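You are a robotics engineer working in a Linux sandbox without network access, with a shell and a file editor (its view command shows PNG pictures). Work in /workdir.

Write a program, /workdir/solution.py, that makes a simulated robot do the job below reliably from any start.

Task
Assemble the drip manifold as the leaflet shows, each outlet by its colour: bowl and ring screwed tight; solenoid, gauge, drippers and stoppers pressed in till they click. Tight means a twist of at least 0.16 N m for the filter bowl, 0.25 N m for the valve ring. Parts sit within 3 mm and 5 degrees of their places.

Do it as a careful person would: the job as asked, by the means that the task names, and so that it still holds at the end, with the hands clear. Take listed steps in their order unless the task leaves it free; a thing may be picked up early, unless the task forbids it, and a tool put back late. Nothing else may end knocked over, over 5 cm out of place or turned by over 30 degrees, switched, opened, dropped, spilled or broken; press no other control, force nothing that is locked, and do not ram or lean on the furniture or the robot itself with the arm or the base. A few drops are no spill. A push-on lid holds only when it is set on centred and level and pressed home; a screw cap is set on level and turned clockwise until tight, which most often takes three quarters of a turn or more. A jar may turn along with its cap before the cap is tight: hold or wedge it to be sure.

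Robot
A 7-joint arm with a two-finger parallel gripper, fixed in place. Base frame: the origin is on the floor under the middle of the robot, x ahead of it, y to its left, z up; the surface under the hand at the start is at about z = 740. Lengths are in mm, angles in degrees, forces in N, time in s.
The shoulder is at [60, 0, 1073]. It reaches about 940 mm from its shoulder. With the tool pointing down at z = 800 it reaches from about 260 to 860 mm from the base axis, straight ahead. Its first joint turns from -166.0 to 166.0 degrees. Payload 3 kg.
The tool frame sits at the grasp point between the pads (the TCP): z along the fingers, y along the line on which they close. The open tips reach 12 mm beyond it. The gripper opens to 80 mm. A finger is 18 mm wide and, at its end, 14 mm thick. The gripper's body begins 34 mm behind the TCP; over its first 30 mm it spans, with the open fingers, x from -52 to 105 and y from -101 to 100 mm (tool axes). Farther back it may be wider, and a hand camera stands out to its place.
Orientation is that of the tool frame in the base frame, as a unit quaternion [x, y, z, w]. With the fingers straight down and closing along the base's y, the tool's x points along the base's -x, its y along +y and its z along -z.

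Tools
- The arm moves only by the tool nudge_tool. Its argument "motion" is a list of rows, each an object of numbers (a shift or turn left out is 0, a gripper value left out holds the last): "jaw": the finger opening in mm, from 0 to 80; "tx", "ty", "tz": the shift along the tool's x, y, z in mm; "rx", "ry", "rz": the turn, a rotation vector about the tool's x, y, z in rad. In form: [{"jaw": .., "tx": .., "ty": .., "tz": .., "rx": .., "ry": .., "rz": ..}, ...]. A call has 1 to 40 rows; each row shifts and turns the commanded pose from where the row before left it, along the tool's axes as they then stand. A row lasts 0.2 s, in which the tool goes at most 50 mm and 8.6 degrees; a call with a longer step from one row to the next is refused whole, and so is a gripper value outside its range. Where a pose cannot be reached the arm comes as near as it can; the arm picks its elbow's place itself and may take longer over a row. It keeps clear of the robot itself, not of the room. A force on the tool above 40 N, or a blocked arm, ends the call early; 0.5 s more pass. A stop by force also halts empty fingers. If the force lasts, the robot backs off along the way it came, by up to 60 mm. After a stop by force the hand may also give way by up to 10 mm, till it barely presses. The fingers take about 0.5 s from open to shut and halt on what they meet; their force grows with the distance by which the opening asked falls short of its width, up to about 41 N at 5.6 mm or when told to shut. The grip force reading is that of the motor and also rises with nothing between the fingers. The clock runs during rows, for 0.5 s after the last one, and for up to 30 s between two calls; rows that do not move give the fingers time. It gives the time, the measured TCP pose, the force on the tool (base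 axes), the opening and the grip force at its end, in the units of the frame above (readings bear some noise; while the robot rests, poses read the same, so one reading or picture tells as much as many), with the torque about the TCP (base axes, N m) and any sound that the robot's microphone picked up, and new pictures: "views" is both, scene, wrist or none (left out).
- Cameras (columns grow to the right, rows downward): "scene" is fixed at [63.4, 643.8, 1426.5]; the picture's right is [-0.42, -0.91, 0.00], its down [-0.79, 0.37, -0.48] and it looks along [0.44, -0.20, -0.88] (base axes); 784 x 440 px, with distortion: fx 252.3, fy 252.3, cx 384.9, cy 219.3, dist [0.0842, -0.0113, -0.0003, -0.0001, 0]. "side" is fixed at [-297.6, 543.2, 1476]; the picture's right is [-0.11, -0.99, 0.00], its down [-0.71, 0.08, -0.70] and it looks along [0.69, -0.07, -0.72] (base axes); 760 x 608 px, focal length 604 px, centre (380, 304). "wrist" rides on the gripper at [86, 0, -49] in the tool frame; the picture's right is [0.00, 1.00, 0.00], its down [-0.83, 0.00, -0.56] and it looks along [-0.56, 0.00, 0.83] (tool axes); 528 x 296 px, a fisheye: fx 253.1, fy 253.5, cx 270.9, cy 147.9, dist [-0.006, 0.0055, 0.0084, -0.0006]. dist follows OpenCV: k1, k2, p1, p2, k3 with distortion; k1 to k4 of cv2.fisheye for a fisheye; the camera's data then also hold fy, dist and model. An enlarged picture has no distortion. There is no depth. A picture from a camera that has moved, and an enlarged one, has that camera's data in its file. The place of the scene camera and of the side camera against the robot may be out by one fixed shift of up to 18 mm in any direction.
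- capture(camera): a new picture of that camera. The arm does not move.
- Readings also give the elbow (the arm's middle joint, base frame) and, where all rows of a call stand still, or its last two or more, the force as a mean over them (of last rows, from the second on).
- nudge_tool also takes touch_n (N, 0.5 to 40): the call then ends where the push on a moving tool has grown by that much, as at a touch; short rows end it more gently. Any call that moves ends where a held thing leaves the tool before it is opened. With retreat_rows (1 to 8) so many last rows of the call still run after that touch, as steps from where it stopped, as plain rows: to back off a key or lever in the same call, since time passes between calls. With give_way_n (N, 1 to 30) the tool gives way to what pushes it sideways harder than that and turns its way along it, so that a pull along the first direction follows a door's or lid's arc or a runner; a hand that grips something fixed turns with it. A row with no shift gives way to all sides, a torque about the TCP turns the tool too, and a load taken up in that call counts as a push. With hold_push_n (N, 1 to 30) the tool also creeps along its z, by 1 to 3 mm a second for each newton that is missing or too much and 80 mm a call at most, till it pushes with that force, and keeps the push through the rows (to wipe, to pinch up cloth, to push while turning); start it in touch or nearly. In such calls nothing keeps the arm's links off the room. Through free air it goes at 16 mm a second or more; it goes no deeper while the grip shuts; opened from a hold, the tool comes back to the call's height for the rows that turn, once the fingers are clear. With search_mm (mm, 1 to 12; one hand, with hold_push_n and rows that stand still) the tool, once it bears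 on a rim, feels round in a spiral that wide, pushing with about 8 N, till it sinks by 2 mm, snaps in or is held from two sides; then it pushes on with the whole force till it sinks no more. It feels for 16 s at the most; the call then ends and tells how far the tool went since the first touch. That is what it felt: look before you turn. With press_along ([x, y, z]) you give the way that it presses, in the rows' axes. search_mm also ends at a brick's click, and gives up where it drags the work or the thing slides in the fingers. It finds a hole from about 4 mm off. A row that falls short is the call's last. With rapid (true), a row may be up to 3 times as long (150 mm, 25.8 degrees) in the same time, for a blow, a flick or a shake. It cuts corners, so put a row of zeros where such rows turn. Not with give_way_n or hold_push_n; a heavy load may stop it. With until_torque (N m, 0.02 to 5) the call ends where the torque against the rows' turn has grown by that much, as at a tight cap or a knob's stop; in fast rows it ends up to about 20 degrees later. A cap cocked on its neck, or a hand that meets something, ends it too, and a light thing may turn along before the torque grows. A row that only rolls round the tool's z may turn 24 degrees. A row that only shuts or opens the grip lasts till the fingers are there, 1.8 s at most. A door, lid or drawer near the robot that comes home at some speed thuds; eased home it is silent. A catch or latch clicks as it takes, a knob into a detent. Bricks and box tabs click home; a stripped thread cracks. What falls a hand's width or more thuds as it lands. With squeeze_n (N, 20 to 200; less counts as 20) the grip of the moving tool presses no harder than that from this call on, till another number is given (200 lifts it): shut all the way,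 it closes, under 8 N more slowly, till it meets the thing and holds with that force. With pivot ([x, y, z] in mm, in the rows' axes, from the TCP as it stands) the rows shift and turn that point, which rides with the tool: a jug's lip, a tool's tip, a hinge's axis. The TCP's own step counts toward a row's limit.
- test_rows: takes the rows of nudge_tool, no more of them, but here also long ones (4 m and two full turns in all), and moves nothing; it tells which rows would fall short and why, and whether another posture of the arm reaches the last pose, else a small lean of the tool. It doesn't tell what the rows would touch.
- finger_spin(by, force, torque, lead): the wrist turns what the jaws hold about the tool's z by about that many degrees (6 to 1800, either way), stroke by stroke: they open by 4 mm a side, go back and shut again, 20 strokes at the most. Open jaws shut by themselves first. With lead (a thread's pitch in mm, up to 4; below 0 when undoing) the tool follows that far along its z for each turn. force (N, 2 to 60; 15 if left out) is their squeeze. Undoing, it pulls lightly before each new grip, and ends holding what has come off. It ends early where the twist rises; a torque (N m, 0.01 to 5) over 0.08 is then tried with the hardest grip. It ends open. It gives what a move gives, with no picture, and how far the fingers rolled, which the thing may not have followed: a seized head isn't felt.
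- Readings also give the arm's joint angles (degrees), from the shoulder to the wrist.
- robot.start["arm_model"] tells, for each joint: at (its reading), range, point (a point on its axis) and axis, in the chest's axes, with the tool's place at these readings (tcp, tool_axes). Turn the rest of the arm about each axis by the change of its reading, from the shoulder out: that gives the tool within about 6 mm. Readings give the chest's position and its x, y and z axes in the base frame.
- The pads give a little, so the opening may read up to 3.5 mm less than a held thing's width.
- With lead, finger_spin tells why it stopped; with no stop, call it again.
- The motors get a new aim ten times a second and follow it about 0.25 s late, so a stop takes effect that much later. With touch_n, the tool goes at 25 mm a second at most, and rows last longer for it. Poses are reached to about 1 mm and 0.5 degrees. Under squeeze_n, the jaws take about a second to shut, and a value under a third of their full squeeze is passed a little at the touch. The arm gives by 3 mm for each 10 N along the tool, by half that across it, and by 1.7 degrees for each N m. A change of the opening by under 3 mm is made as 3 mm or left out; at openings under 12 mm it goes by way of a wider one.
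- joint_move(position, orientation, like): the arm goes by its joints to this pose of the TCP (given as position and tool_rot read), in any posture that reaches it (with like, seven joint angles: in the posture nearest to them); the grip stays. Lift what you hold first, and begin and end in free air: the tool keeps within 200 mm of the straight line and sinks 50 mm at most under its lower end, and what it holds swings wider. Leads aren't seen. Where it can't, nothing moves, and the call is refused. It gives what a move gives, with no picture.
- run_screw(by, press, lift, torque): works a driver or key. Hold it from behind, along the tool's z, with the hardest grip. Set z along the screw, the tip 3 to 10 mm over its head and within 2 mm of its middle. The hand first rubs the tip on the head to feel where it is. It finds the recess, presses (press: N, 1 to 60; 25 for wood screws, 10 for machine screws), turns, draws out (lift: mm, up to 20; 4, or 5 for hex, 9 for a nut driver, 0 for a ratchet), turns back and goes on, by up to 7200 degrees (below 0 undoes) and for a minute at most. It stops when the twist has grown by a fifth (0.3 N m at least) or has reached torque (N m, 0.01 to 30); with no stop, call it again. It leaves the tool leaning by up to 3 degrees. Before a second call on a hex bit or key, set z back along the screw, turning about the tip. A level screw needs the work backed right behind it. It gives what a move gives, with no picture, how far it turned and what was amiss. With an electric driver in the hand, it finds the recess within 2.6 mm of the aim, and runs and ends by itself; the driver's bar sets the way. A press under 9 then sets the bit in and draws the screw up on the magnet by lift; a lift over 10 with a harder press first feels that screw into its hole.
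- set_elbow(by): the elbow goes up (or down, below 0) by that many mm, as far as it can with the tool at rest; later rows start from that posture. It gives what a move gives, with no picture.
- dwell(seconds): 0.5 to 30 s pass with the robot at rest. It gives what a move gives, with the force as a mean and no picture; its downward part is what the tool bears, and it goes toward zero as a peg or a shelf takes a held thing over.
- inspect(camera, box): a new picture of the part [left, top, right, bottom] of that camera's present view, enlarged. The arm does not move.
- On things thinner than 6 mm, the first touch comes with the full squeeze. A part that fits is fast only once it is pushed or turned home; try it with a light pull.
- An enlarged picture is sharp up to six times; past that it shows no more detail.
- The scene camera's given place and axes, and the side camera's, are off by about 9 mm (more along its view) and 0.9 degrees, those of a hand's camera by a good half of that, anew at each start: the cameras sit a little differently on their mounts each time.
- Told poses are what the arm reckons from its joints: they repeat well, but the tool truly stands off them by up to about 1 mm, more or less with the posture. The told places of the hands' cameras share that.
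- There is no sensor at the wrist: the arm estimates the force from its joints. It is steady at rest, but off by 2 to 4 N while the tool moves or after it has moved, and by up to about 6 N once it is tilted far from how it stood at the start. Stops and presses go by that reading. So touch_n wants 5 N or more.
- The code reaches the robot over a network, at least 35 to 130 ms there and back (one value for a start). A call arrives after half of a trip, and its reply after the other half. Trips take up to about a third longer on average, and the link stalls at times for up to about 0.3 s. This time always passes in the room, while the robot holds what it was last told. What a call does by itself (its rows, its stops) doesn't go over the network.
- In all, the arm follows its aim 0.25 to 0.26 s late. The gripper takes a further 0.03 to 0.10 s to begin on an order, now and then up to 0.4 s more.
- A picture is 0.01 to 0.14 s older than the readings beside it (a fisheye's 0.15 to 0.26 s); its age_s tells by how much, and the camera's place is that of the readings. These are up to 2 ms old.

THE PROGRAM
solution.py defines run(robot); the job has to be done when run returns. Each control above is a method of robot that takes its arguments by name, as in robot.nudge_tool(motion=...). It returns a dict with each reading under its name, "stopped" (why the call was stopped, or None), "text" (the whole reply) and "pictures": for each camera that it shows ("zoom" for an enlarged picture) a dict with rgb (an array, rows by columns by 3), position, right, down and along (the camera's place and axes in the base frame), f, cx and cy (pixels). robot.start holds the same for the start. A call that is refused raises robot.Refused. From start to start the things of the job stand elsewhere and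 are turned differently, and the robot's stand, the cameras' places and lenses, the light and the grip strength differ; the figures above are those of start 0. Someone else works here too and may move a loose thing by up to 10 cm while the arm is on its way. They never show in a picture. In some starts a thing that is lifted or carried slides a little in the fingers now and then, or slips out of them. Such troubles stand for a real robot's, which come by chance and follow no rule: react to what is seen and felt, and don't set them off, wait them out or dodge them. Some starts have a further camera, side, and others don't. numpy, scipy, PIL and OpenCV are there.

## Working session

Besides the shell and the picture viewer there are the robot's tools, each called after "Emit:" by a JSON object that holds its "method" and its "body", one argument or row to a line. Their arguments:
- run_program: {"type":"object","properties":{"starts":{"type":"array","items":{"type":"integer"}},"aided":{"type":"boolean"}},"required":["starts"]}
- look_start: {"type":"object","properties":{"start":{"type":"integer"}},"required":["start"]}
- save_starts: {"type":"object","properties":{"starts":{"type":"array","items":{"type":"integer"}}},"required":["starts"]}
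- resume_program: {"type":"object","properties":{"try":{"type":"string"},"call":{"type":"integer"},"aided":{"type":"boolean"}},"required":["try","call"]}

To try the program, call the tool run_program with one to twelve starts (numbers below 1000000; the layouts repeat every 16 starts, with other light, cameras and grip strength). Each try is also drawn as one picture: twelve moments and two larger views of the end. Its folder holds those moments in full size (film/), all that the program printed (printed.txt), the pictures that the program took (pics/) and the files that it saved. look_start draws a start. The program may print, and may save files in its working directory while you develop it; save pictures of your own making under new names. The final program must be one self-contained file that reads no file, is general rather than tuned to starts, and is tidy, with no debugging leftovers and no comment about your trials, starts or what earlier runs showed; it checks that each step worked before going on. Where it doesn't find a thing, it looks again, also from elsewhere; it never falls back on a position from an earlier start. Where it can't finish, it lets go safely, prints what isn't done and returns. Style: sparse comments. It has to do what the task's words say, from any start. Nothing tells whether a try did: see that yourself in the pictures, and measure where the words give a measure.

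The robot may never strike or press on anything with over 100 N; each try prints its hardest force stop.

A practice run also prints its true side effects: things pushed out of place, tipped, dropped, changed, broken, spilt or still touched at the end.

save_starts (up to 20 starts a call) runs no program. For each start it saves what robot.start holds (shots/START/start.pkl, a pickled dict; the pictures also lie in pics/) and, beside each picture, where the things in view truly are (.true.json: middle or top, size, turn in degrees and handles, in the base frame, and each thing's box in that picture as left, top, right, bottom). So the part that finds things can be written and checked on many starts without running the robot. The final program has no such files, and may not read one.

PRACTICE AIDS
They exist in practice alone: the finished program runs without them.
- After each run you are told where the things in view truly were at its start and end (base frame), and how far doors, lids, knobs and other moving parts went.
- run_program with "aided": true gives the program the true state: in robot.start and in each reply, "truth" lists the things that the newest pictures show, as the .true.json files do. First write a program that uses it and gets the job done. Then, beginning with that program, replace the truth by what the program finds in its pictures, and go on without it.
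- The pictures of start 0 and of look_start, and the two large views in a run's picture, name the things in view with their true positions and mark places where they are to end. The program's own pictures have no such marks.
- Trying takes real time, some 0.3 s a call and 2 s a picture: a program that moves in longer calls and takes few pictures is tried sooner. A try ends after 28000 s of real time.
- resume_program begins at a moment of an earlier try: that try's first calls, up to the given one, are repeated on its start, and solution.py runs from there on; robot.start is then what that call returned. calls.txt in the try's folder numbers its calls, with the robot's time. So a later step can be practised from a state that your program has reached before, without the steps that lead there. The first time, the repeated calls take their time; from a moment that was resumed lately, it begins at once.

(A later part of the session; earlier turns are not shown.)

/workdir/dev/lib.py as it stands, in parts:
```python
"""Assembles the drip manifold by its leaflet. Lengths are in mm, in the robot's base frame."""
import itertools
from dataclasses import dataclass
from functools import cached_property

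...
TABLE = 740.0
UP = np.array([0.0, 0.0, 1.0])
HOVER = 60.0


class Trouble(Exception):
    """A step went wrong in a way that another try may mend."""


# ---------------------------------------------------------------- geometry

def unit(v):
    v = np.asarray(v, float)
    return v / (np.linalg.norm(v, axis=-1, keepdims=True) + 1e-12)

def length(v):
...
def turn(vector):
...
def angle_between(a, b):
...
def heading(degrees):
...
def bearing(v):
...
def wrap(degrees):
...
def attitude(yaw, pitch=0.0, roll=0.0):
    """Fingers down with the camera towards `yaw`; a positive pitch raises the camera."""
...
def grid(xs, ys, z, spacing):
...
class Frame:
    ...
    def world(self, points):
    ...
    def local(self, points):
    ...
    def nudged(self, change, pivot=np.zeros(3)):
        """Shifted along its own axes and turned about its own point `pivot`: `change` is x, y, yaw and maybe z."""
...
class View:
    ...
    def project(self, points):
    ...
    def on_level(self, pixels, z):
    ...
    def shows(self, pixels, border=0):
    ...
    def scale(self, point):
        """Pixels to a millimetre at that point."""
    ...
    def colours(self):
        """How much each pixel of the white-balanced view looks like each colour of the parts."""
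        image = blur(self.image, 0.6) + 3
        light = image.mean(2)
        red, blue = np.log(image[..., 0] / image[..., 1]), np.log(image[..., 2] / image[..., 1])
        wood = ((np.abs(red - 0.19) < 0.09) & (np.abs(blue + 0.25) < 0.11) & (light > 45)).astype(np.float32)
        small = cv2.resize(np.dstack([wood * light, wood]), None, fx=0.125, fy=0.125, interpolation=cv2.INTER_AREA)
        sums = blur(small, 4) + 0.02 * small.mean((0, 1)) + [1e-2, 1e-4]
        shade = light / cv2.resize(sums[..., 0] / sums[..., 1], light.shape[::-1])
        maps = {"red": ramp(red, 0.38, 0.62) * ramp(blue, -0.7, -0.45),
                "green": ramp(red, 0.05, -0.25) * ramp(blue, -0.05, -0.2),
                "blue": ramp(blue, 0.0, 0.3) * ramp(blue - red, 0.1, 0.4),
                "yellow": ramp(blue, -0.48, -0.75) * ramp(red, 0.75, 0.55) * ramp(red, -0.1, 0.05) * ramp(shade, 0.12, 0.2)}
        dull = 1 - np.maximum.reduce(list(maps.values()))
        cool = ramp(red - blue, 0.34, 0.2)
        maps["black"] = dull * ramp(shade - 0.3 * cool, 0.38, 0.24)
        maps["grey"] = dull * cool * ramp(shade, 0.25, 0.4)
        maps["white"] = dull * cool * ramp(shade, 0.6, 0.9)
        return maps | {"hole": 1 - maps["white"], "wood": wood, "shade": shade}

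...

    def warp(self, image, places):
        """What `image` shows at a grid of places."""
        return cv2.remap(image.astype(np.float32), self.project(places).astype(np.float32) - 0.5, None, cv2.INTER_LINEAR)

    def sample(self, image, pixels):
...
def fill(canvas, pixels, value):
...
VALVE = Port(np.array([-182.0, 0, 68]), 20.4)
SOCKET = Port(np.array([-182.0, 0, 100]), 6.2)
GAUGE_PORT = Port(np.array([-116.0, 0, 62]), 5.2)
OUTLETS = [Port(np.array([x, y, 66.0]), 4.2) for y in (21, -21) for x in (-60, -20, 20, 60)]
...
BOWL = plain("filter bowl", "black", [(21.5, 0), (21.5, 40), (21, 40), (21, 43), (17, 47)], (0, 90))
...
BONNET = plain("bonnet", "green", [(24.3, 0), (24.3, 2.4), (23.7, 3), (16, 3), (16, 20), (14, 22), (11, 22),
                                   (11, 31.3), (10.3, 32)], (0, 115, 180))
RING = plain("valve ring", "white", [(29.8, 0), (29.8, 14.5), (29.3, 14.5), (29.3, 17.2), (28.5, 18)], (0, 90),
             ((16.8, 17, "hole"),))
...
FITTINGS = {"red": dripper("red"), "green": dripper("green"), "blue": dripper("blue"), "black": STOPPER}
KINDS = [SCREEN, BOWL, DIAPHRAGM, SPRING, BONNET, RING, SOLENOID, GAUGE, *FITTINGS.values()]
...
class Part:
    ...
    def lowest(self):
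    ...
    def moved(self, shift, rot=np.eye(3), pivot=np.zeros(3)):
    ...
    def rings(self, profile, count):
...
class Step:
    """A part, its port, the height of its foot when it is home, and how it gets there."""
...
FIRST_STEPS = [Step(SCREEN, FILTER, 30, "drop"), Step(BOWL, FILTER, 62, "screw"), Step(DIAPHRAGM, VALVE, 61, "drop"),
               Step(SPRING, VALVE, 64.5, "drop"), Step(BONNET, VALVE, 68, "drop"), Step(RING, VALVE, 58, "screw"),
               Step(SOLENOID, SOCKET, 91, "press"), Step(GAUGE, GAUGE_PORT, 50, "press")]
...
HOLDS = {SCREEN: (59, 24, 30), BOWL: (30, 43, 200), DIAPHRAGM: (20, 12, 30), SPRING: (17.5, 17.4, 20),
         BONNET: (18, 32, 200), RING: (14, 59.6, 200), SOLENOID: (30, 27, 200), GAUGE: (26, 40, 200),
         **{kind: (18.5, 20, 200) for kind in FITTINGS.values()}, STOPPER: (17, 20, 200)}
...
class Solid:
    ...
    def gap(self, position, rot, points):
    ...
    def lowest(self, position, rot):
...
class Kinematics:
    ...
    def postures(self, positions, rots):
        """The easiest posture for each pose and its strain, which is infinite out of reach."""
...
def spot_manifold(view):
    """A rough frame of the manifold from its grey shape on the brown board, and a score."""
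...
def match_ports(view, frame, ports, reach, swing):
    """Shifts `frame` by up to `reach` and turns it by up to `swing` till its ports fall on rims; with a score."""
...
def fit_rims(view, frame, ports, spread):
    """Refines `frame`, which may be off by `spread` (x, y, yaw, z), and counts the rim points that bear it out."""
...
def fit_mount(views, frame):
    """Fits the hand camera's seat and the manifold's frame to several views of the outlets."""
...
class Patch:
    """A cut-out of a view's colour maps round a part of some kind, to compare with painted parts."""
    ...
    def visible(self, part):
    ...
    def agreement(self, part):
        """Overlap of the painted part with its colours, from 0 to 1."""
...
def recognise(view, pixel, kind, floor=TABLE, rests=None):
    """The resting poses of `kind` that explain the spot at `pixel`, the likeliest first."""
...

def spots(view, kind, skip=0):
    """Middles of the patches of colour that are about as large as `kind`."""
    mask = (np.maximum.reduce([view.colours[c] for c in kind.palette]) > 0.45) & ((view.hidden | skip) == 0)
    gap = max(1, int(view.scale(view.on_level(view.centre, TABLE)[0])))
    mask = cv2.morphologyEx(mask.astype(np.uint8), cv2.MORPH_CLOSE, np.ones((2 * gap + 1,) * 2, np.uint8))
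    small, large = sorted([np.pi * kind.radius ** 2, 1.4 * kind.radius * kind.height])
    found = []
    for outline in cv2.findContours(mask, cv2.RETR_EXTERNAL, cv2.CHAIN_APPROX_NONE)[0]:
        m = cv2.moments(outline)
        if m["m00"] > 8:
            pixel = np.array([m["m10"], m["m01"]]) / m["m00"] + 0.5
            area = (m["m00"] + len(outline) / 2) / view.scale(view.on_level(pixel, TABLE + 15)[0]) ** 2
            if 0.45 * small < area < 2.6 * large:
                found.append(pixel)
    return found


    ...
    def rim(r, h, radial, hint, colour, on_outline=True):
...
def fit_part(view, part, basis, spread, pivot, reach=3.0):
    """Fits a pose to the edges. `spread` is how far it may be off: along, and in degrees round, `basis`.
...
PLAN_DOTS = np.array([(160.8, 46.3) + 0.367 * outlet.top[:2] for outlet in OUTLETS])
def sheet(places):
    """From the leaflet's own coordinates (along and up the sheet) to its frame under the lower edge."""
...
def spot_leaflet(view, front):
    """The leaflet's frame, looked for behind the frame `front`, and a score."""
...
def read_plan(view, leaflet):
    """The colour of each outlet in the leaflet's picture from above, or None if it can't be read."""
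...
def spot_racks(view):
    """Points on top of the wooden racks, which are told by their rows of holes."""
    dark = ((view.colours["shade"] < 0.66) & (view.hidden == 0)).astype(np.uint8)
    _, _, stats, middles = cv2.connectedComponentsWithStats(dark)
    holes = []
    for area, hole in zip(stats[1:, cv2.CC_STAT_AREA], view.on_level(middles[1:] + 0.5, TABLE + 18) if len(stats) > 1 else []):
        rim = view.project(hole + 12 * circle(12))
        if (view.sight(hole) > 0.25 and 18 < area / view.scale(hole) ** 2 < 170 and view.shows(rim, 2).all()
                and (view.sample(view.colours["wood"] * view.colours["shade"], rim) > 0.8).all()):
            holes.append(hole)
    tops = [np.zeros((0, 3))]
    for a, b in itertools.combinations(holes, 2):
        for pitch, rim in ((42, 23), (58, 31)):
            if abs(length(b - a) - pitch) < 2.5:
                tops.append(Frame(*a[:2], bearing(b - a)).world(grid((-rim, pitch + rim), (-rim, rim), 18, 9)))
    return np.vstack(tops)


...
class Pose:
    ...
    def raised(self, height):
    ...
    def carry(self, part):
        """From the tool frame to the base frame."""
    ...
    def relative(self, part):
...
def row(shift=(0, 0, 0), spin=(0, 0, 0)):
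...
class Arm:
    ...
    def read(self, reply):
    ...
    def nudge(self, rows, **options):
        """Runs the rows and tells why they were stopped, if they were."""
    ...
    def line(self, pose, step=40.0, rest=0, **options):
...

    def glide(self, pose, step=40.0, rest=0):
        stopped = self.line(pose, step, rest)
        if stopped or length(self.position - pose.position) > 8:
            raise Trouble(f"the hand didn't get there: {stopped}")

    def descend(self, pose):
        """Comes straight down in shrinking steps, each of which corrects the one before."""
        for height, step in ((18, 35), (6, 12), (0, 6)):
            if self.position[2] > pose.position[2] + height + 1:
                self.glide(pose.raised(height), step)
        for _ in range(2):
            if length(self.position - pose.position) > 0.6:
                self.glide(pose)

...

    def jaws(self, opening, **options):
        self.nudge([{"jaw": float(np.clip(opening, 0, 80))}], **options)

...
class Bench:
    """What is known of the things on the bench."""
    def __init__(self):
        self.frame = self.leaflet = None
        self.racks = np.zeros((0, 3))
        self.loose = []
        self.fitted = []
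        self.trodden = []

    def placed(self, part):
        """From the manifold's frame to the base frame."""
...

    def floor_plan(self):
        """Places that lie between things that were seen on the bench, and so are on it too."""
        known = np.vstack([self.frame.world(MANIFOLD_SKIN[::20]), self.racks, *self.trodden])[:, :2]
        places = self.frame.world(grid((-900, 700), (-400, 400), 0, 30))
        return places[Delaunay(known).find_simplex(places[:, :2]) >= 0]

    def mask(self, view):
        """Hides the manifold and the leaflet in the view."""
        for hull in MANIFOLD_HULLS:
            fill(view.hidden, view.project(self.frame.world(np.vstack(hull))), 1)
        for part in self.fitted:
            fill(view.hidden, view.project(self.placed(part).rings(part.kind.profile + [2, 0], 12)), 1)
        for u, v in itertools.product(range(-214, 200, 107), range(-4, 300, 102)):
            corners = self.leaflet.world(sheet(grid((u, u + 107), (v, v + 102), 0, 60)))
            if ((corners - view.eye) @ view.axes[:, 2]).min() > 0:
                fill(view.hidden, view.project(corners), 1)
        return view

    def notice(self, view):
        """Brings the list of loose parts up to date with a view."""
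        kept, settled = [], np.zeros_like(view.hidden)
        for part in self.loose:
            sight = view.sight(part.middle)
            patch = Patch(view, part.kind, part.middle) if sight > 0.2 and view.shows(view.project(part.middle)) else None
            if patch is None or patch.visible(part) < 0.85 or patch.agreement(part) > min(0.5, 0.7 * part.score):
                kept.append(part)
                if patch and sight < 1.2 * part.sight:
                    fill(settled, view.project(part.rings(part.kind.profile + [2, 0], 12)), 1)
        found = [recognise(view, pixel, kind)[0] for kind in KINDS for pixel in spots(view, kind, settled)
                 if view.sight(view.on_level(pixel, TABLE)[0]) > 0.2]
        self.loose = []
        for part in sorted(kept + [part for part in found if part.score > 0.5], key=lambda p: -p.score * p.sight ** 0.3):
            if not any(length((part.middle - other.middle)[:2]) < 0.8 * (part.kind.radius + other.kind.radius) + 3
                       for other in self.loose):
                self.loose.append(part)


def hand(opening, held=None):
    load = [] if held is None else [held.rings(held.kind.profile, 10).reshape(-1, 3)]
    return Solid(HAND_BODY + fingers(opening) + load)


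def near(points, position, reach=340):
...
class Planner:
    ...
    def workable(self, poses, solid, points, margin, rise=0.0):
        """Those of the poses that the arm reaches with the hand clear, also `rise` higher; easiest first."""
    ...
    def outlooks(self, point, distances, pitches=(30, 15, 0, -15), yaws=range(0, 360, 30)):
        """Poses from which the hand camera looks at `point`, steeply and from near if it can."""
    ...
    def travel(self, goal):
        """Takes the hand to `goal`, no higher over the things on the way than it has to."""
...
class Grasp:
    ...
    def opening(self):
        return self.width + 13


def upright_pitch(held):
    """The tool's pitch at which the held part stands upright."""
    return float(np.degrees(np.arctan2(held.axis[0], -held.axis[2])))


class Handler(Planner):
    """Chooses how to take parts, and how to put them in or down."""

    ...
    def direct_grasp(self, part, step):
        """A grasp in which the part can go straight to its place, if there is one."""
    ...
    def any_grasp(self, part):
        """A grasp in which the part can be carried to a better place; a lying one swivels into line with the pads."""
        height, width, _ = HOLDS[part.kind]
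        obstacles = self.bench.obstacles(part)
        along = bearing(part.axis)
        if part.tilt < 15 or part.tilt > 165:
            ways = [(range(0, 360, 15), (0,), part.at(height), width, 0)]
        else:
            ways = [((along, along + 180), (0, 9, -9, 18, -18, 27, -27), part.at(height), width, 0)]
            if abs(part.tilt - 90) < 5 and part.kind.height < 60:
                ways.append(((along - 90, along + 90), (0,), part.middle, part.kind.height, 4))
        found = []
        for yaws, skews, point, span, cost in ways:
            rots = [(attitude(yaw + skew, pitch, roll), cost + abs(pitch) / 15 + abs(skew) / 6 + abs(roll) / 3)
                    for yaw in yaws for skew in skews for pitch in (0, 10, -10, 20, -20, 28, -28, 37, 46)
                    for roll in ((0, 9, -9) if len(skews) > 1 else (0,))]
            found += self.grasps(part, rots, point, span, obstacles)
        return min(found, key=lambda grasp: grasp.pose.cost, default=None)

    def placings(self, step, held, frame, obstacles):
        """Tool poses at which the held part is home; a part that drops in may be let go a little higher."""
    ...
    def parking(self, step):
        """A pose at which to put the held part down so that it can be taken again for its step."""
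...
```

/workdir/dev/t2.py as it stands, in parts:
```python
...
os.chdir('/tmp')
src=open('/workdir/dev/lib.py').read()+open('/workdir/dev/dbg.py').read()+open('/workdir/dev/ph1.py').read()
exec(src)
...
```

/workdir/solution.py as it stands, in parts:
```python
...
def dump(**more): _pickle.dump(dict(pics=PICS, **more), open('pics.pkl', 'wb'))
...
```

View /workdir/m0.png

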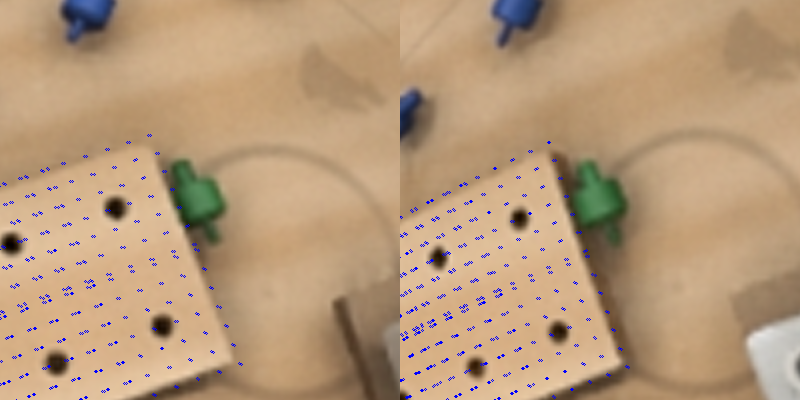

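```bash
cd /workdir/dev && python - <<'E'
s=open('p6b_grasp.py').read()
s=s.replace('''                ways.append(((along - 90, along + 90), (0,), part.middle, part.kind.height, 4))
''','''                ways += [((along - 90, along + 90), (0,), part.middle + side * heading(along + 90), part.kind.height,
                          4 + abs(side) / 2) for side in (0, 5.5, -5.5)]
''')
open('p6b_grasp.py','w').write(s)

s=open('p6_plan.py').read()
a=s.index('    def notice'); b=s.index('def hand(')
s=s[:a]+'''    def floor(self, point):
        """The height of what lies under a point: the bench, the manifold's board or a rack."""
        x, y, _ = self.frame.local(point)
        if -310 < x < 90 and abs(y) < 55:
            return self.frame.z + 15
        return self.frame.z + 18 * (np.sum(np.linalg.norm((self.racks - point)[:, :2], axis=1) < 9) > 2)

    def doubts(self, view):
        """Places at which the view differs from what is known, or shows it much better."""
        matter = ((view.colours["matter"] > 0.45) & (view.hidden == 0)).astype(np.uint8)
        places = []
        for part in self.loose:
            sight = view.sight(part.middle)
            if sight > 0.2 and view.shows(view.project(part.middle)):
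                patch = Patch(view, part.kind, part.middle)
                if patch.visible(part) > 0.85 and (patch.agreement(part) < 0.35 or sight > 2 * part.sight):
                    places.append(part.middle)
            fill(matter, view.project(part.rings(part.kind.profile + [3, 0], 12)), 0)
        matter = cv2.morphologyEx(matter, cv2.MORPH_CLOSE, np.ones((3, 3), np.uint8))
        count, labels = cv2.connectedComponents(cv2.morphologyEx(matter, cv2.MORPH_OPEN, np.ones((3, 3), np.uint8)))
        for label in range(1, count):
            blob = (labels == label).astype(np.uint8)
            place = view.on_level(np.argwhere(blob).mean(0)[::-1] + 0.5, TABLE + 12)[0]
            around = (cv2.dilate(blob, np.ones((13, 13))) > cv2.dilate(blob, np.ones((7, 7)))) & (view.hidden == 0)
            if (view.sight(place) > 0.2 and 130 < blob.sum() / view.scale(place) ** 2 < 5000
                    and view.colours["wood"][around].sum() > 0.4 * around.sum()
                    and all(length((place - other)[:2]) > 10 for other in self.blemishes)):
                places.append(place)
        return places

    def learn(self, view, place):
        """Notes and returns the part that an enlarged view shows at that place, if it shows one."""
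        found = []
        for kind in KINDS:
            for pixel in spots(view, kind):
                if length(pixel - view.project(place)) < 32 * view.scale(place):
                    found += recognise(view, pixel, kind, self.floor(place))[:2]
        found = [measured(view, part) for part in sorted(found, key=lambda part: -part.score)[:4] if part.score > 0.45]
        say('    learn', self.frame.local(place)[:2].round(), [(p.kind.name, round(p.tilt), round(p.score, 2)) for p in found], view.number)  # DBG
        best = max((part for part in found if part.score > 0.5), key=lambda part: part.score, default=None)
        taken = [(place, 12)] + [(best.middle, best.kind.radius + 4) for _ in range(best is not None)]
        self.loose = [part for part in self.loose if all(length((part.middle - at)[:2]) > reach for at, reach in taken)]
        if best is None:
            self.blemishes.append(place)
        else:
            self.loose.append(best)
            self.trodden.append(best.middle)
        return best


'''+s[b:]
s=s.replace("        self.trodden = []\n","        self.trodden = []\n        self.blemishes = []\n")
s=s.replace('''        for part in self.fitted:
            fill(view.hidden, view.project(self.placed(part).rings(part.kind.profile + [2, 0], 12)), 1)
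''','''        for part in self.fitted:
            view.cover(self.placed(part), 2)
''')
s=s.replace('''                fill(view.hidden, view.project(corners), 1)
''','''                fill(view.hidden, view.project(corners), 1)
''')
open('p6_plan.py','w').write(s)

s=open('p1_core.py').read()
s=s.replace('''        return maps | {"hole": 1 - maps["white"], "wood": wood, "shade": shade}''','''        matter = np.maximum.reduce(list(maps.values()))
        return maps | {"matter": matter, "hole": 1 - maps["white"], "wood": wood, "shade": shade}''')
s=s.replace('''    def warp(self''','''    def cover(self, part, margin):
        """Marks the pixels that a part covers."""
        pixels = self.project(part.rings(part.kind.profile + [margin, 0], 20))
        for i in range(len(pixels) - 1):
            fill(self.hidden, pixels[i:i + 2], 1)

    def warp(self''')
open('p1_core.py','w').write(s)

s=open('p4b_parts.py').read()
s=s.replace("def spots(view, kind, skip=0):","def spots(view, kind):").replace("((view.hidden | skip) == 0)","(view.hidden == 0)")
s+='''

def measured(view, part):
    """A recognised part, fitted to its edges; its score weighs both its colours and its outline."""
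    along = heading(bearing(part.axis))
    standing = abs(part.axis[2]) > 0.99
    spread = [3, 3, 0.3, 0.7, 0.7, 0.1] if standing else [3, 3, 0.3, 0.1, 1.5, 8]
    fitted = fit_part(view, part, np.column_stack([along, np.cross(UP, along), UP]), spread, part.middle, 2.0)
    patch = Patch(view, part.kind, fitted.middle)
    fitted.score = 0.65 * patch.agreement(fitted) + 0.35 * fitted.score - 0.03 * part.kind.rests.index(
        min(part.kind.rests, key=lambda tilt: abs(tilt - part.tilt)))
    fitted.sight = view.sight(fitted.middle) * patch.visible(fitted) ** 3
    return fitted
'''
open('p4b_parts.py','w').write(s)

s=open('p5_arm.py').read()
s=s.replace('''    def jaws(self''','''    def weigh(self, shift=np.zeros(3)):
        """Makes a small step and gives the force at rest after it."""
        stopped = self.nudge([row(shift @ self.rot), row(), row()])
        if stopped:
            raise Trouble(f"a small step was stopped: {stopped}")
        return self.force

    def jaws(self''')
s=s.replace('''    def glide(self, pose, step=40.0, rest=0):
        stopped = self.line(pose, step, rest)''','''    def glide(self, pose, step=40.0, rest=0, **options):
        stopped = self.line(pose, step, rest, **options)''')
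s=s.replace('''                self.glide(pose.raised(height), step)''','''                self.glide(pose.raised(height), step, touch_n=16)''')
open('p5_arm.py','w').write(s)
E
cat > p7_look.py <<'E'


# ---------------------------------------------------------------- looking round

class Scout:
    """Finds out, with the hand camera, where things are."""

    def __init__(self, arm, bench, planner):
        self.arm, self.bench, self.planner = arm, bench, planner
        self.surveys = 0

    @property
    def front(self):
        """The heading from the manifold to the robot's side of it."""
        return self.bench.frame.yaw - 90

    def look_at(self, point, *choices):
        for pose in self.planner.outlooks(point, *choices)[:2]:
            with suppress(Trouble):
                self.planner.travel(pose)
                return True
        return False

    def picture(self, point=None, size=None):
        """A view in which all but the loose parts is masked."""
        view = self.bench.mask(self.arm.picture(point, size))
        if self.arm.held:
            view.cover(self.arm.pose.carry(self.arm.held), 4)
        return view

    def find_manifold(self):
        kinematics = self.arm.kinematics
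        ahead = bearing(self.arm.position - kinematics.shoulder)
        found = []
        for swing in (0, 30, -30, 60, -60):
            position = kinematics.shoulder * [1, 1, 0] + 470 * heading(ahead + swing) + (TABLE + 380) * UP
            rot = attitude(ahead + swing + 180, 18)
            pose = Pose(position, rot, joints=kinematics.postures(position[None], rot[None])[0][0])
            if self.bench.frame is None:
                self.arm.swing(pose)
                self.arm.nudge([row()])
            else:
                self.planner.travel(pose)
            found.append(spot_manifold(self.arm.picture()))
            say('manifold', found[-1])  # DBG
            if found[-1][1] > 0.65 - 0.015 * len(self.bench.fitted):
                break
        frame, score = max(found, key=lambda spotted: spotted[1])
        if score < 0.35:
            raise Trouble("the manifold can't be found")
        return frame

    def read_leaflet(self):
        """Finds the leaflet and gives the outlets' colours."""
        bench = self.bench
        guess = bench.frame.nudged([-130, 210, 0])
        bench.leaflet = bench.frame.nudged([-130, 110, 0])
        for x, distance in ((-150, 420), (0, 380), (-60, 330), (-300, 420), (100, 420)):
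            if self.look_at(bench.frame.world([x, 200, 80]), (distance, distance + 40), (-10, 0), [self.front]):
                leaflet, score = spot_leaflet(self.arm.picture(), guess)
                if score > 0.6:
                    bench.leaflet = leaflet
                    colours = read_plan(self.arm.picture(leaflet.world(sheet(PLAN_DOTS.mean(0))), 130), leaflet)
                    say('leaflet', bench.frame.local(leaflet.world(UP)), score, colours)  # DBG
                    if colours:
                        return colours
        raise Trouble("the leaflet can't be read")

    def calibrate(self, spin):
        """Finds how the hand camera really sits, and its colour cast, from views of the outlets."""
        bench, views = self.bench, []
        for swing, pitch, distance in ((0, 30, 300), (0, 0, 200), (70, 22, 210), (-70, 22, 210)):
            middle = bench.frame.world(65 * UP)
            if self.look_at(middle, distance + np.array([0, 30, 60]), (pitch, pitch - 8), self.front + spin + swing * np.array([1, 0.8])):
                views.append(self.arm.picture(middle, 210))
        bench.frame, self.arm.mount = fit_mount(views, bench.frame)
        top = views[0].project(bench.frame.world(grid((-70, 70), (-5, 5), 55, 5)))
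        grey = np.median(views[0].sample(views[0].image, top), 0)
        self.arm.gain = self.arm.gain * grey.mean() / grey
        say('calibrated', bench.frame, self.arm.mount, self.arm.gain)  # DBG

    def port_view(self, point, size):
        """An enlarged view in which the fitted and held parts are masked."""
        view = self.arm.picture(point, size)
        for part in self.bench.fitted:
            if part.kind is not BONNET and part.kind is not RING:
                view.cover(self.bench.placed(part), 0.5)
        if self.arm.held:
            view.cover(self.arm.pose.carry(self.arm.held), 1.5)
        return view

    def realign(self):
        """Measures anew where the manifold stands, looking for it from afar if it has moved much."""
        bench = self.bench
        for attempt in range(3):
            if attempt:
                bench.frame = replace(self.find_manifold(), z=bench.frame.z)
            ports = [port for port in (GAUGE_PORT, *OUTLETS) if bench.is_open(port)]
            middle = bench.frame.world(np.mean([port.top for port in ports], 0))
            if self.look_at(middle, (230, 260), (25, 15, 5)):
                view = self.port_view(middle, 240)
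                frame, score = match_ports(view, bench.frame, ports, 17, 10 if len(ports) > 2 else 1)
                frame, support = fit_rims(view, frame, ports, [3, 3, 1.5, 0.5])
                say('realign', bench.frame.local(frame.world(np.zeros(3))), frame.yaw - bench.frame.yaw, score / len(ports), support, view.number)  # DBG
                if support > 14 * len(ports):
                    bench.frame = replace(frame, z=bench.frame.z)
                    return
        raise Trouble("the manifold's ports can't be made out")

    def study(self, place):
        return self.bench.learn(self.picture(place, 125), place)

    def scan(self, but=None):
        """Brings what is known of the loose things up to date with what the camera sees now."""
        view = self.picture()
        self.bench.note_racks(view)
        for place in self.bench.doubts(view):
            if length((place - self.arm.kinematics.shoulder)[:2]) < 1000 and (but is None or length(place - but) > 1):
                self.study(place)

    def survey(self):
        """Looks over the whole bench, each time from other places."""
        self.bench.blemishes = []
        shift, spin = ((0, 0), (130, 40), (-65, -40))[self.surveys % 3]
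        self.surveys += 1
        stations = [(x, -120) for x in (-470, -210, 50, 310)] + [(x, 130) for x in (310, 50, -210, -470)]
        for x, y in stations:
            point = self.bench.frame.world([x + shift, y, 0])
            if self.look_at(point, (340, 380, 420), (30, 20, 10, 0), self.front + spin + np.array([0, -20, 20])):
                self.scan()
        say('survey', len(self.bench.loose), 't', self.arm.reply['time'])  # DBG

    def search(self, point):
        """Looks round a place from two sides."""
        self.bench.blemishes = []
        for side in (0, 180):
            if self.look_at(np.array([*point[:2], TABLE]), (300, 340), (30, 20, 10, 0), self.front + side + np.arange(-60, 61, 30)):
                self.scan()
E
cat > p8_job.py <<'E'


# ---------------------------------------------------------------- doing the job

class Fitter:
    def __init__(self, robot):
        self.arm, self.bench = Arm(robot), Bench()
        self.planner = Handler(self.arm, self.bench)
        self.scout = Scout(self.arm, self.bench, self.planner)
        self.grasp = self.first_sight = None

    def prepare(self):
        """Gets to know the bench and gives the steps of the job."""
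        for spin in (0, 25, -25):
            with suppress(Trouble):
                self.bench.frame = self.scout.find_manifold()
                colours = self.scout.read_leaflet()
                self.scout.calibrate(spin)
                self.scout.survey()
                return FIRST_STEPS + [Step(FITTINGS[colour], port, 55, "press") for colour, port in zip(colours, OUTLETS)]
        raise Trouble("the manifold or its leaflet can't be made out")

    # -- taking parts

    def fetch(self, step):
        """Takes a part for the step, first laying it out afresh if it can't go straight to its place."""
        for _ in range(3):
            parts = [part for part in self.bench.loose if part.kind is step.kind]
            if parts:
                break
            self.scout.survey()
        else:
            raise Missing(f"no {step.kind.name} can be found")
        for part in parts:
            grasp = self.planner.direct_grasp(part, step)
            if grasp:
                return self.pick(part, grasp)
        options = [(part, self.planner.any_grasp(part)) for part in parts]
        options = [option for option in options if option[1]]
        if not options:
            self.scout.search(parts[0].middle)
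            raise Trouble(f"the {step.kind.name} lies where the hand can't take it")
        self.pick(*min(options, key=lambda option: option[1].pose.cost))
        self.park(step)

    def pick(self, part, grasp):
        arm, bench = self.arm, self.bench
        say(' pick', part.kind.name, bench.frame.local(part.middle), 'tilt %.0f pitch %.0f cost %.1f' % (part.tilt, np.degrees(np.arcsin(grasp.pose.rot[2, 0])), grasp.pose.cost), 't', arm.reply['time'])  # DBG
        arm.jaws(grasp.opening)
        self.planner.travel(grasp.pose.raised(HOVER))
        self.scout.scan(but=part.middle)
        seen = self.scout.study(part.middle)
        if not seen or seen.kind is not part.kind or length(seen.middle - part.middle) > 8 or angle_between(seen.axis, part.axis) > 15:
            if not any(other.kind is part.kind and length(other.middle - part.middle) < 130 for other in bench.loose):
                self.scout.search(part.middle)
            raise Trouble(f"the {part.kind.name} isn't where it was")
        spin = turn(np.radians(wrap(bearing(seen.axis) - bearing(part.axis))) * UP * (15 < part.tilt < 165))
        pose = Pose(seen.middle + spin @ (grasp.pose.position - part.middle), spin @ grasp.pose.rot)
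        solid = hand(grasp.opening)
        pose.position[2] += max(0, seen.lowest + 1.4 - solid.lowest(pose.position, pose.rot))
        if solid.gap(pose.position, pose.rot, near(bench.obstacles(seen), pose.position)) < 0.5:
            raise Trouble(f"something is in the way of the {part.kind.name}")
        say('  seen', seen.middle - part.middle, '%.1f' % angle_between(seen.axis, part.axis))  # DBG
        arm.descend(pose)
        arm.jaws(0, squeeze_n=HOLDS[part.kind][2])
        self.grasp = grasp
        if not self.holding():
            raise Trouble(f"the fingers didn't close on the {part.kind.name}")
        arm.held = grasp.settled(arm.pose.relative(seen))
        bench.loose.remove(seen)
        self.first_sight = self.in_hand()
        arm.glide(arm.pose.raised(HOVER), 20)

    def holding(self):
        return -4.8 < self.arm.opening - self.grasp.width < 2

    def in_hand(self):
        """The held part as the camera sees it, in the tool frame."""
        arm = self.arm
        expected = arm.pose.carry(arm.held)
        view = arm.picture(expected.middle, 1.4 * max(expected.kind.height, 2 * expected.kind.radius) + 25)
        seen = arm.pose.relative(fit_part(view, expected, arm.rot, [3, 0.3, 3, 0.5, 8, 0.5], arm.position, 4.0))
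        say('  in hand', arm.held.foot, seen.foot - arm.held.foot, 'pitch %.1f %.1f' % (upright_pitch(arm.held), upright_pitch(seen)), 'score %.2f w %.1f' % (seen.score, arm.opening), view.number)  # DBG
        return seen

    def follow_slide(self):
        """Allows for what the part has slid in the fingers since it was taken."""
        first, now, held = self.first_sight, self.in_hand(), self.arm.held
        swivel = upright_pitch(now) - upright_pitch(first)
        if min(first.score, now.score) > 0.25 and (length(now.middle - first.middle) > 1.0 or abs(swivel) > 2.5):
            self.arm.held = held.moved(now.middle - first.middle, turn([0, -np.radians(swivel), 0]), held.middle)
            self.first_sight = now
            say('  SLID', now.middle - first.middle, swivel)  # DBG

    def let_go(self, room):
        self.arm.jaws(self.grasp.width + room)
        self.arm.held = None

    def park(self, step):
        arm = self.arm
        for _ in range(3):
            pose = self.planner.parking(step)
            self.planner.travel(pose.raised(HOVER))
            self.scout.scan()
            if hand(self.grasp.opening, arm.held).gap(pose.position, pose.rot, near(self.bench.obstacles(), pose.position)) > 3:
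                break
        else:
            raise Trouble("things keep getting in the way")
        arm.descend(pose.raised(6))
        self.sink(pose, 5)
        part = arm.pose.carry(arm.held)
        self.let_go(13)
        arm.glide(arm.pose.raised(HOVER), 20, rest=1)
        say('  parked', self.bench.frame.local(part.middle))  # DBG
        if not self.scout.study(part.middle):
            self.scout.scan()

    # -- putting them in

    def sight_port(self, step):
        """The manifold's frame as the step's port shows it from where the hand is now."""
        bench = self.bench
        own = SOCKET if step.kind is RING else step.port
        ports = [own] + [port for port in (VALVE, GAUGE_PORT, *OUTLETS) if own is not SOCKET and port is not own
                         and bench.is_open(port) and length(port.top - own.top) < (80 if step.kind is BOWL else 60)]
        middle = bench.frame.world(np.mean([port.top for port in ports], 0))
        view = self.scout.port_view(middle, 2 * max(length(bench.frame.world(p.top) - middle) + p.radius for p in ports) + 30)
        frame, score = match_ports(view, bench.frame, ports, 6, 0)
        frame, support = fit_rims(view, frame, ports, [2, 2, 0.3, 0.5])
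        say('  port', bench.frame.local(frame.world(own.top)) - own.top, 'score %.2f' % score, support, len(ports), view.number)  # DBG
        if support < 12:
            self.scout.realign()
            raise Trouble("the port isn't where it was")
        if own is not SOCKET:
            bench.frame = replace(frame, z=bench.frame.z)
        return frame

    def aim(self, step):
        """Hovers over the port, measures it and gives the pose at which the held part is in."""
        arm, bench = self.arm, self.bench
        options = self.planner.placings(step, arm.held, bench.frame, bench.obstacles())
        if not options:
            self.park(step)
            raise Trouble(f"the {step.kind.name} has to be taken afresh")
        goal = options[0]
        height = bench.frame.local(goal.carry(arm.held).foot)[2]
        top = bench.frame.world(SOCKET.top if step.kind is RING else step.port.top)
        for clearance in range(50, 111, 10):
            hover = goal.raised(top[2] - bench.frame.z - height + clearance)
            camera = arm.camera(hover)
            if camera.shows(camera.project(top), 28):
                break
        self.planner.travel(hover)
        self.follow_slide()
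        frame = self.sight_port(step)
        rot = attitude(bearing(goal.rot[:, 0]), upright_pitch(arm.held))
        goal = Pose(frame.world(step.port.at(height)) - rot @ arm.held.foot, rot)
        say('  aim yaw %.0f cost %.1f lift %.0f' % (wrap(bearing(rot[:, 0]) - frame.yaw), options[0].cost, height - step.seat), np.degrees(arm.joints).round())  # DBG
        if hand(self.grasp.width + 5).gap(goal.position, goal.rot, near(bench.obstacles(), goal.position)) < -1:
            raise Trouble("the hand doesn't fit as it was meant to")
        return goal

    def sink(self, goal, limit, clicks=np.inf):
        """Goes down by small steps till it is at `goal`, pushes with `limit` or a click is heard, then eases off.

        Gives how far above `goal` the hand has stayed.
        """
        arm = self.arm
        rest, push = arm.weigh().copy(), 0.0
        give = arm.rot @ (GIVE * (UP @ arm.rot))
        for _ in range(60):
            left = arm.position[2] - goal.position[2]
            if left < 0.4 or push > limit or arm.clicks > clicks:
                break
            if push < 3:
                step = (goal.position - arm.position) * [1, 1, 0] * 0.7 - min(left, 3) * UP
            else:
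                step = -4.5 * give
            push = (arm.weigh(step) - rest)[2]
            say('     sink %.1f' % (arm.position[2] - goal.position[2]), (arm.position - goal.position)[:2], arm.force - rest, arm.reply.get('heard', '')) if push > 2 or left < 4 else None  # DBG
        left = arm.position[2] - goal.position[2]
        if push > 3:
            arm.weigh((push - 1) * give)
        return left

    def enter(self, step, goal, short):
        """Brings the held part down to within `short` of `goal`, feeling for the way in if it bears on a rim."""
        arm = self.arm
        top = max([step.port.top[2]] + [part.at(part.kind.height)[2] for part in self.bench.fitted
                                        if length((part.foot - step.port.top)[:2]) < 1])
        arm.descend(goal.raised(top + 4 - self.bench.frame.local(goal.carry(arm.held).foot)[2]))
        left = self.sink(goal, 9)
        if left > short:
            say('  SEARCH', left)  # DBG
            arm.nudge([row()] * 2, hold_push_n=9, search_mm=4, press_along=(-UP @ arm.rot).tolist())
            say('  ', arm.reply['text'][-300:].replace('\n', ';'))  # DBG
            left = arm.position[2] - goal.position[2]
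            arm.weigh(2.5 * UP)
            if left > short:
                raise Trouble(f"the {step.kind.name} doesn't go in")

    def press(self, step, goal):
        """Presses the part in and tells whether it clicked."""
        clicks = self.arm.clicks
        self.enter(step, goal, 4.5)
        self.sink(goal.raised(-2.5), 30, clicks)
        return self.arm.clicks > clicks

    def tamp(self, step):
        """Presses a part home from above with the fingertips, and tells whether it clicked."""
        arm, bench = self.arm, self.bench
        clicks = arm.clicks
        shoulder = max(height for radius, height in step.kind.profile if radius > 4.5)
        tips = bench.frame.world(step.port.at(step.seat + shoulder))
        arm.jaws(7)
        poses = [Pose(tips + 14 * UP, attitude(yaw)) for yaw in range(0, 360, 15)]
        for pose in self.planner.workable(poses, hand(7), bench.obstacles(), 2, HOVER)[:1]:
            self.planner.travel(pose.raised(HOVER))
            arm.descend(pose.raised(8))
            self.sink(pose.raised(-5), 31, clicks)
            arm.glide(pose.raised(HOVER), 20, rest=1)
        return arm.clicks > clicks

    def free_sweep(self, centre):
        """How far the hand can turn back, and then on, round a port without meeting anything."""
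        arm, obstacles = self.arm, near(self.bench.obstacles(), centre)
        solid, yaw = hand(self.grasp.width + 7), bearing(arm.rot[:, 0])
        spare = np.degrees([arm.joints[6] - arm.kinematics.low[6], arm.kinematics.high[6] - arm.joints[6]]) - 12
        angles = np.arange(-int(spare[0]), spare[1], 5)
        free = [solid.gap(centre - 2 * UP, attitude(yaw - angle), obstacles) > 1 for angle in angles]
        runs = [[angle for angle, _ in run] for clear, run in itertools.groupby(zip(angles, free), key=lambda a: a[1]) if clear]
        if not runs:
            raise Trouble("there is no room to turn the hand")
        run = min(runs, key=lambda run: max(run[0], -run[-1], 0))
        return run[0], min(run[-1], run[0] + 250)

    def twist(self, centre, degrees, pace, **options):
        """Turns the held part clockwise round its port, following the thread; gives how far, and whether it was stopped."""
        arm = self.arm
        count, yaw = int(np.ceil(degrees / pace)), bearing(arm.rot[:, 0])
        stroke = row(-UP @ arm.rot * LEAD * degrees / count / 360, -UP @ arm.rot * np.radians(degrees / count))
        stopped = arm.nudge([stroke] * count, pivot=((centre - arm.position) * [1, 1, 0] @ arm.rot).tolist(), **options)
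        if stopped and "torque" not in stopped:
            raise Trouble(f"the turning was stopped: {stopped}")
        return (yaw - bearing(arm.rot[:, 0]) + 20) % 360 - 20, bool(stopped)

    def is_tight(self, centre):
        twists = []
        for _ in range(3):
            self.twist(centre, 2.5, 2.5)
            twists.append(self.arm.reply["moment"][2])
        say('   twists', twists)  # DBG
        return np.mean(twists) > 0.42

    def screw(self, step, goal):
        arm = self.arm
        self.enter(step, goal, 10.5)
        centre = goal.carry(arm.held).foot * [1, 1, 0] + goal.position[2] * UP
        arm.weigh(-1.5 * UP)
        zero = bearing(arm.rot[:, 0])
        first, last = self.free_sweep(centre)
        at = total = 0.0
        say('  screw from %.1f' % (arm.position[2] - centre[2]), first, last)  # DBG
        while total < 1800:
            if last - at > 10:
                turned, stopped = self.twist(centre, last - at, 7.5, until_torque=0.5)
                at, total = at + turned, total + turned
                say('   turned %.0f left %.1f' % (total, arm.position[2] - centre[2]), stopped, arm.force, arm.reply['moment'], arm.opening)  # DBG
                if stopped or arm.reply["moment"][2] > 0.35:
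                    if self.is_tight(centre):
                        if arm.position[2] - centre[2] > 3.5:
                            raise Trouble(f"the {step.kind.name} has jammed")
                        return
                    at += 7.5
            else:
                level, held = arm.position[2], arm.held
                arm.jaws(self.grasp.width + 7)
                count = int((at - first) / 22) + 1
                arm.nudge([row(spin=UP @ arm.rot * np.radians(at - first) / count)] * count)
                arm.glide(Pose(np.array([*centre[:2], level]), attitude(zero - first)))
                arm.jaws(0)
                at = first
                if not self.holding():
                    raise Trouble(f"the {step.kind.name} has left its thread")
        raise Trouble(f"the {step.kind.name} doesn't get tight")

    def is_home(self, step):
        """Whether the camera sees the step's part in its place."""
        expected = self.bench.placed(step.home)
        view = self.arm.picture(expected.middle, 1.4 * max(step.kind.height, 2 * step.kind.radius) + 25)
        seen = fit_part(view, expected, np.eye(3), [1, 1, 3, 3, 3, 0.1], expected.foot, 3.0)
        say('  home?', seen.foot - expected.foot, 'tilt %.1f score %.2f agree %.2f' % (seen.tilt, seen.score, Patch(view, step.kind, seen.middle).agreement(seen)), view.number)  # DBG
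        return True

    def fit(self, step):
        arm = self.arm
        goal = self.aim(step)
        clicked = True
        if step.way == "press":
            clicked = self.press(step, goal)
        elif step.way == "screw":
            self.screw(step, goal)
        else:
            self.enter(step, goal, 2.5)
        self.let_go(5)
        arm.glide(arm.pose.raised(20), 10)
        arm.glide(arm.pose.raised(70 if arm.rot[2, 0] < -0.4 else 40), rest=1)
        if not self.is_home(step):
            raise Trouble(f"the {step.kind.name} isn't in its place")
        if not clicked and not self.tamp(step):
            raise Trouble(f"the {step.kind.name} doesn't click")
        self.bench.fitted.append(step.home)
        if step.way == "screw":
            self.scout.realign()

    def recover(self):
        """Gets the hand clear, and looks for a part that has left it."""
        arm = self.arm
        lost = arm.held is not None and not self.holding()
        place = arm.position
        if arm.held is None or lost:
            arm.held = None
            arm.jaws(max(arm.opening, self.grasp.width if self.grasp else 0) + 6)
        if arm.position[2] < TABLE + 170:
            arm.line(arm.pose.raised(HOVER), 20, rest=1)
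        if lost:
            self.scout.search(place)

    def do(self, step):
        say('==', step.kind.name, 't', self.arm.reply['time'])  # DBG
        for _ in range(10):
            try:
                if self.arm.held is None:
                    self.fetch(step)
                if self.arm.held is not None:
                    return self.fit(step)
            except Missing:
                raise
            except Trouble as trouble:
                say('  TROUBLE', trouble)  # DBG
                with suppress(Trouble):
                    self.recover()
        raise Trouble(f"the {step.kind.name} couldn't be fitted")


def run(robot):
    fitter = Fitter(robot)
    try:
        for step in fitter.prepare():
            fitter.do(step)
    except Trouble as trouble:
        print("Not done:", trouble)
E
python - <<'E'
import os
os.chdir('/workdir/dev')
s=open('p1_core.py').read()
s=s.replace("from dataclasses import dataclass\n","from contextlib import suppress\nfrom dataclasses import dataclass, replace\n")
s=s.replace("HOVER = 60.0\n","HOVER = 60.0\nLEAD = 2.4\nGIVE = np.array([0.23, 0.23, 0.38])\n")
s=s.replace('''may mend."""
''','''may mend."""


class Missing(Trouble):
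    """A part is nowhere to be seen."""
''')
open('p1_core.py','w').write(s)
s=open('p6b_grasp.py').read()
s=s.replace('''        return self.width + 13
''','''        return self.width + 13

    def settled(self, part):
        """The part, given in the tool frame, as the closing pads centre it and bring it into line."""
        if abs(part.axis[1]) > 0.7:
            return part.moved(-part.middle * [0, 1, 0])
        height = HOLDS[part.kind][0]
        axis = unit(part.axis * [1, 0, 1])
        return Part(part.kind, part.at(height) * [1, 0, 1] - height * axis, axis)
''')
open('p6b_grasp.py','w').write(s)
s=open('p6_plan.py').read()
s=s.replace('''    def floor_plan''','''    def is_open(self, port):
        return all(length((part.foot - port.top)[:2]) > 1 for part in self.fitted)

    def note_racks(self, view):
        """Adds the racks that a view shows; points on which it shows bare bench are kept all the same."""
        tops = spot_racks(view)
        if len(self.racks) and len(tops):
            tops = tops[cKDTree(self.racks).query(tops)[0] > 7]
        self.racks = np.vstack([self.racks, tops])

    def floor_plan''')
open('p6_plan.py','w').write(s)
E
cat > mk.sh <<'E'
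cd /workdir/dev
P="p1_core.py p2a_model.py p2b_parts.py p3_arm.py p4a_manifold.py p4b_parts.py p4c_bench.py p5_arm.py p6_plan.py p6b_grasp.py p7_look.py p8_job.py"
cat $P > lib.py; printf '\ndef say(*a): pass\n' >> lib.py
cat $P | grep -v '# DBG$' > final.py
cat $P dbg.py > debug.py
E
cat > dbg.py <<'E'


# ---- DEBUG
import re as _re, time as _time, pickle as _pickle, traceback as _tb
np.set_printoptions(precision=1, suppress=True, linewidth=200)
_log = open('log.txt', 'w')
def say(*a): print(*a, file=_log, flush=True)
def _brief(r):
    keep = [l for l in r['text'].split('\n') if not _re.match(r'(tool_rot|elbow|chest|joints allow|joint angles|stopped)', l)]
    return '; '.join(keep).replace('contact_', '').replace('gripper_', '').replace('position', 'p').replace('mean force', 'mf').replace('grip_force', 'g').replace('time: ', 't')
_call = Arm.call
def _logged(self, control, **a):
    s = _call(self, control, **a)
    if (s and 'torque' not in s) or (self.reply.get('heard') and 'snap' not in str(self.reply['heard'])):
        say('    CALL', control[0], len(a.get('motion', [])), _brief(self.reply)[:200], '|', (s or '')[:200])
    return s
Arm.call = _logged
_pics = open('pics.pkl', 'wb'); _n = [0]; _fit = [None]
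_picture = Arm.picture
def _kept(self, point=None, size=None):
    v = _picture(self, point, size); b = _fit[0].bench
    pic = dict(v.picture); pic['rgb'] = cv2.imencode('.jpg', np.ascontiguousarray(pic['rgb']), [cv2.IMWRITE_JPEG_QUALITY, 98, cv2.IMWRITE_JPEG_SAMPLING_FACTOR, cv2.IMWRITE_JPEG_SAMPLING_FACTOR_444])[1]
    P = lambda p: p and (p.kind.name, p.foot, p.axis, p.score, p.sight)
    F = lambda f: f and (f.x, f.y, f.yaw, f.z)
    _pickle.dump(dict(picture=pic, position=self.position, rot=self.rot, opening=self.opening, mount=self.mount, gain=self.gain, time=self.reply['time'], point=point,
                      held=P(self.held), frame=F(b.frame), leaflet=F(b.leaflet), loose=[P(p) for p in b.loose], fitted=[P(p) for p in b.fitted], racks=b.racks.astype(np.float16),
                      why=_tb.extract_stack()[-2].name + '<' + _tb.extract_stack()[-3].name + '<' + _tb.extract_stack()[-4].name), _pics); _pics.flush()
    v.number = _n[0]; _n[0] += 1
    return v
Arm.picture = _kept
_init = Fitter.__init__
def _noted(self, robot): _fit[0] = self; _init(self, robot)
Fitter.__init__ = _noted
_run = run
def run(robot):
    try: _run(robot)
    except Exception: say(_tb.format_exc()); raise
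    finally: say('END t', _fit[0].arm.reply['time'], 'pics', _n[0], 'cpu %.0f' % _time.process_time())
E
sh mk.sh; python -m pyflakes debug.py 2>&1 | head; python -c "import lib" ; cp debug.py ../solution.py
```

```text
python3.13: No module named pyflakes
```

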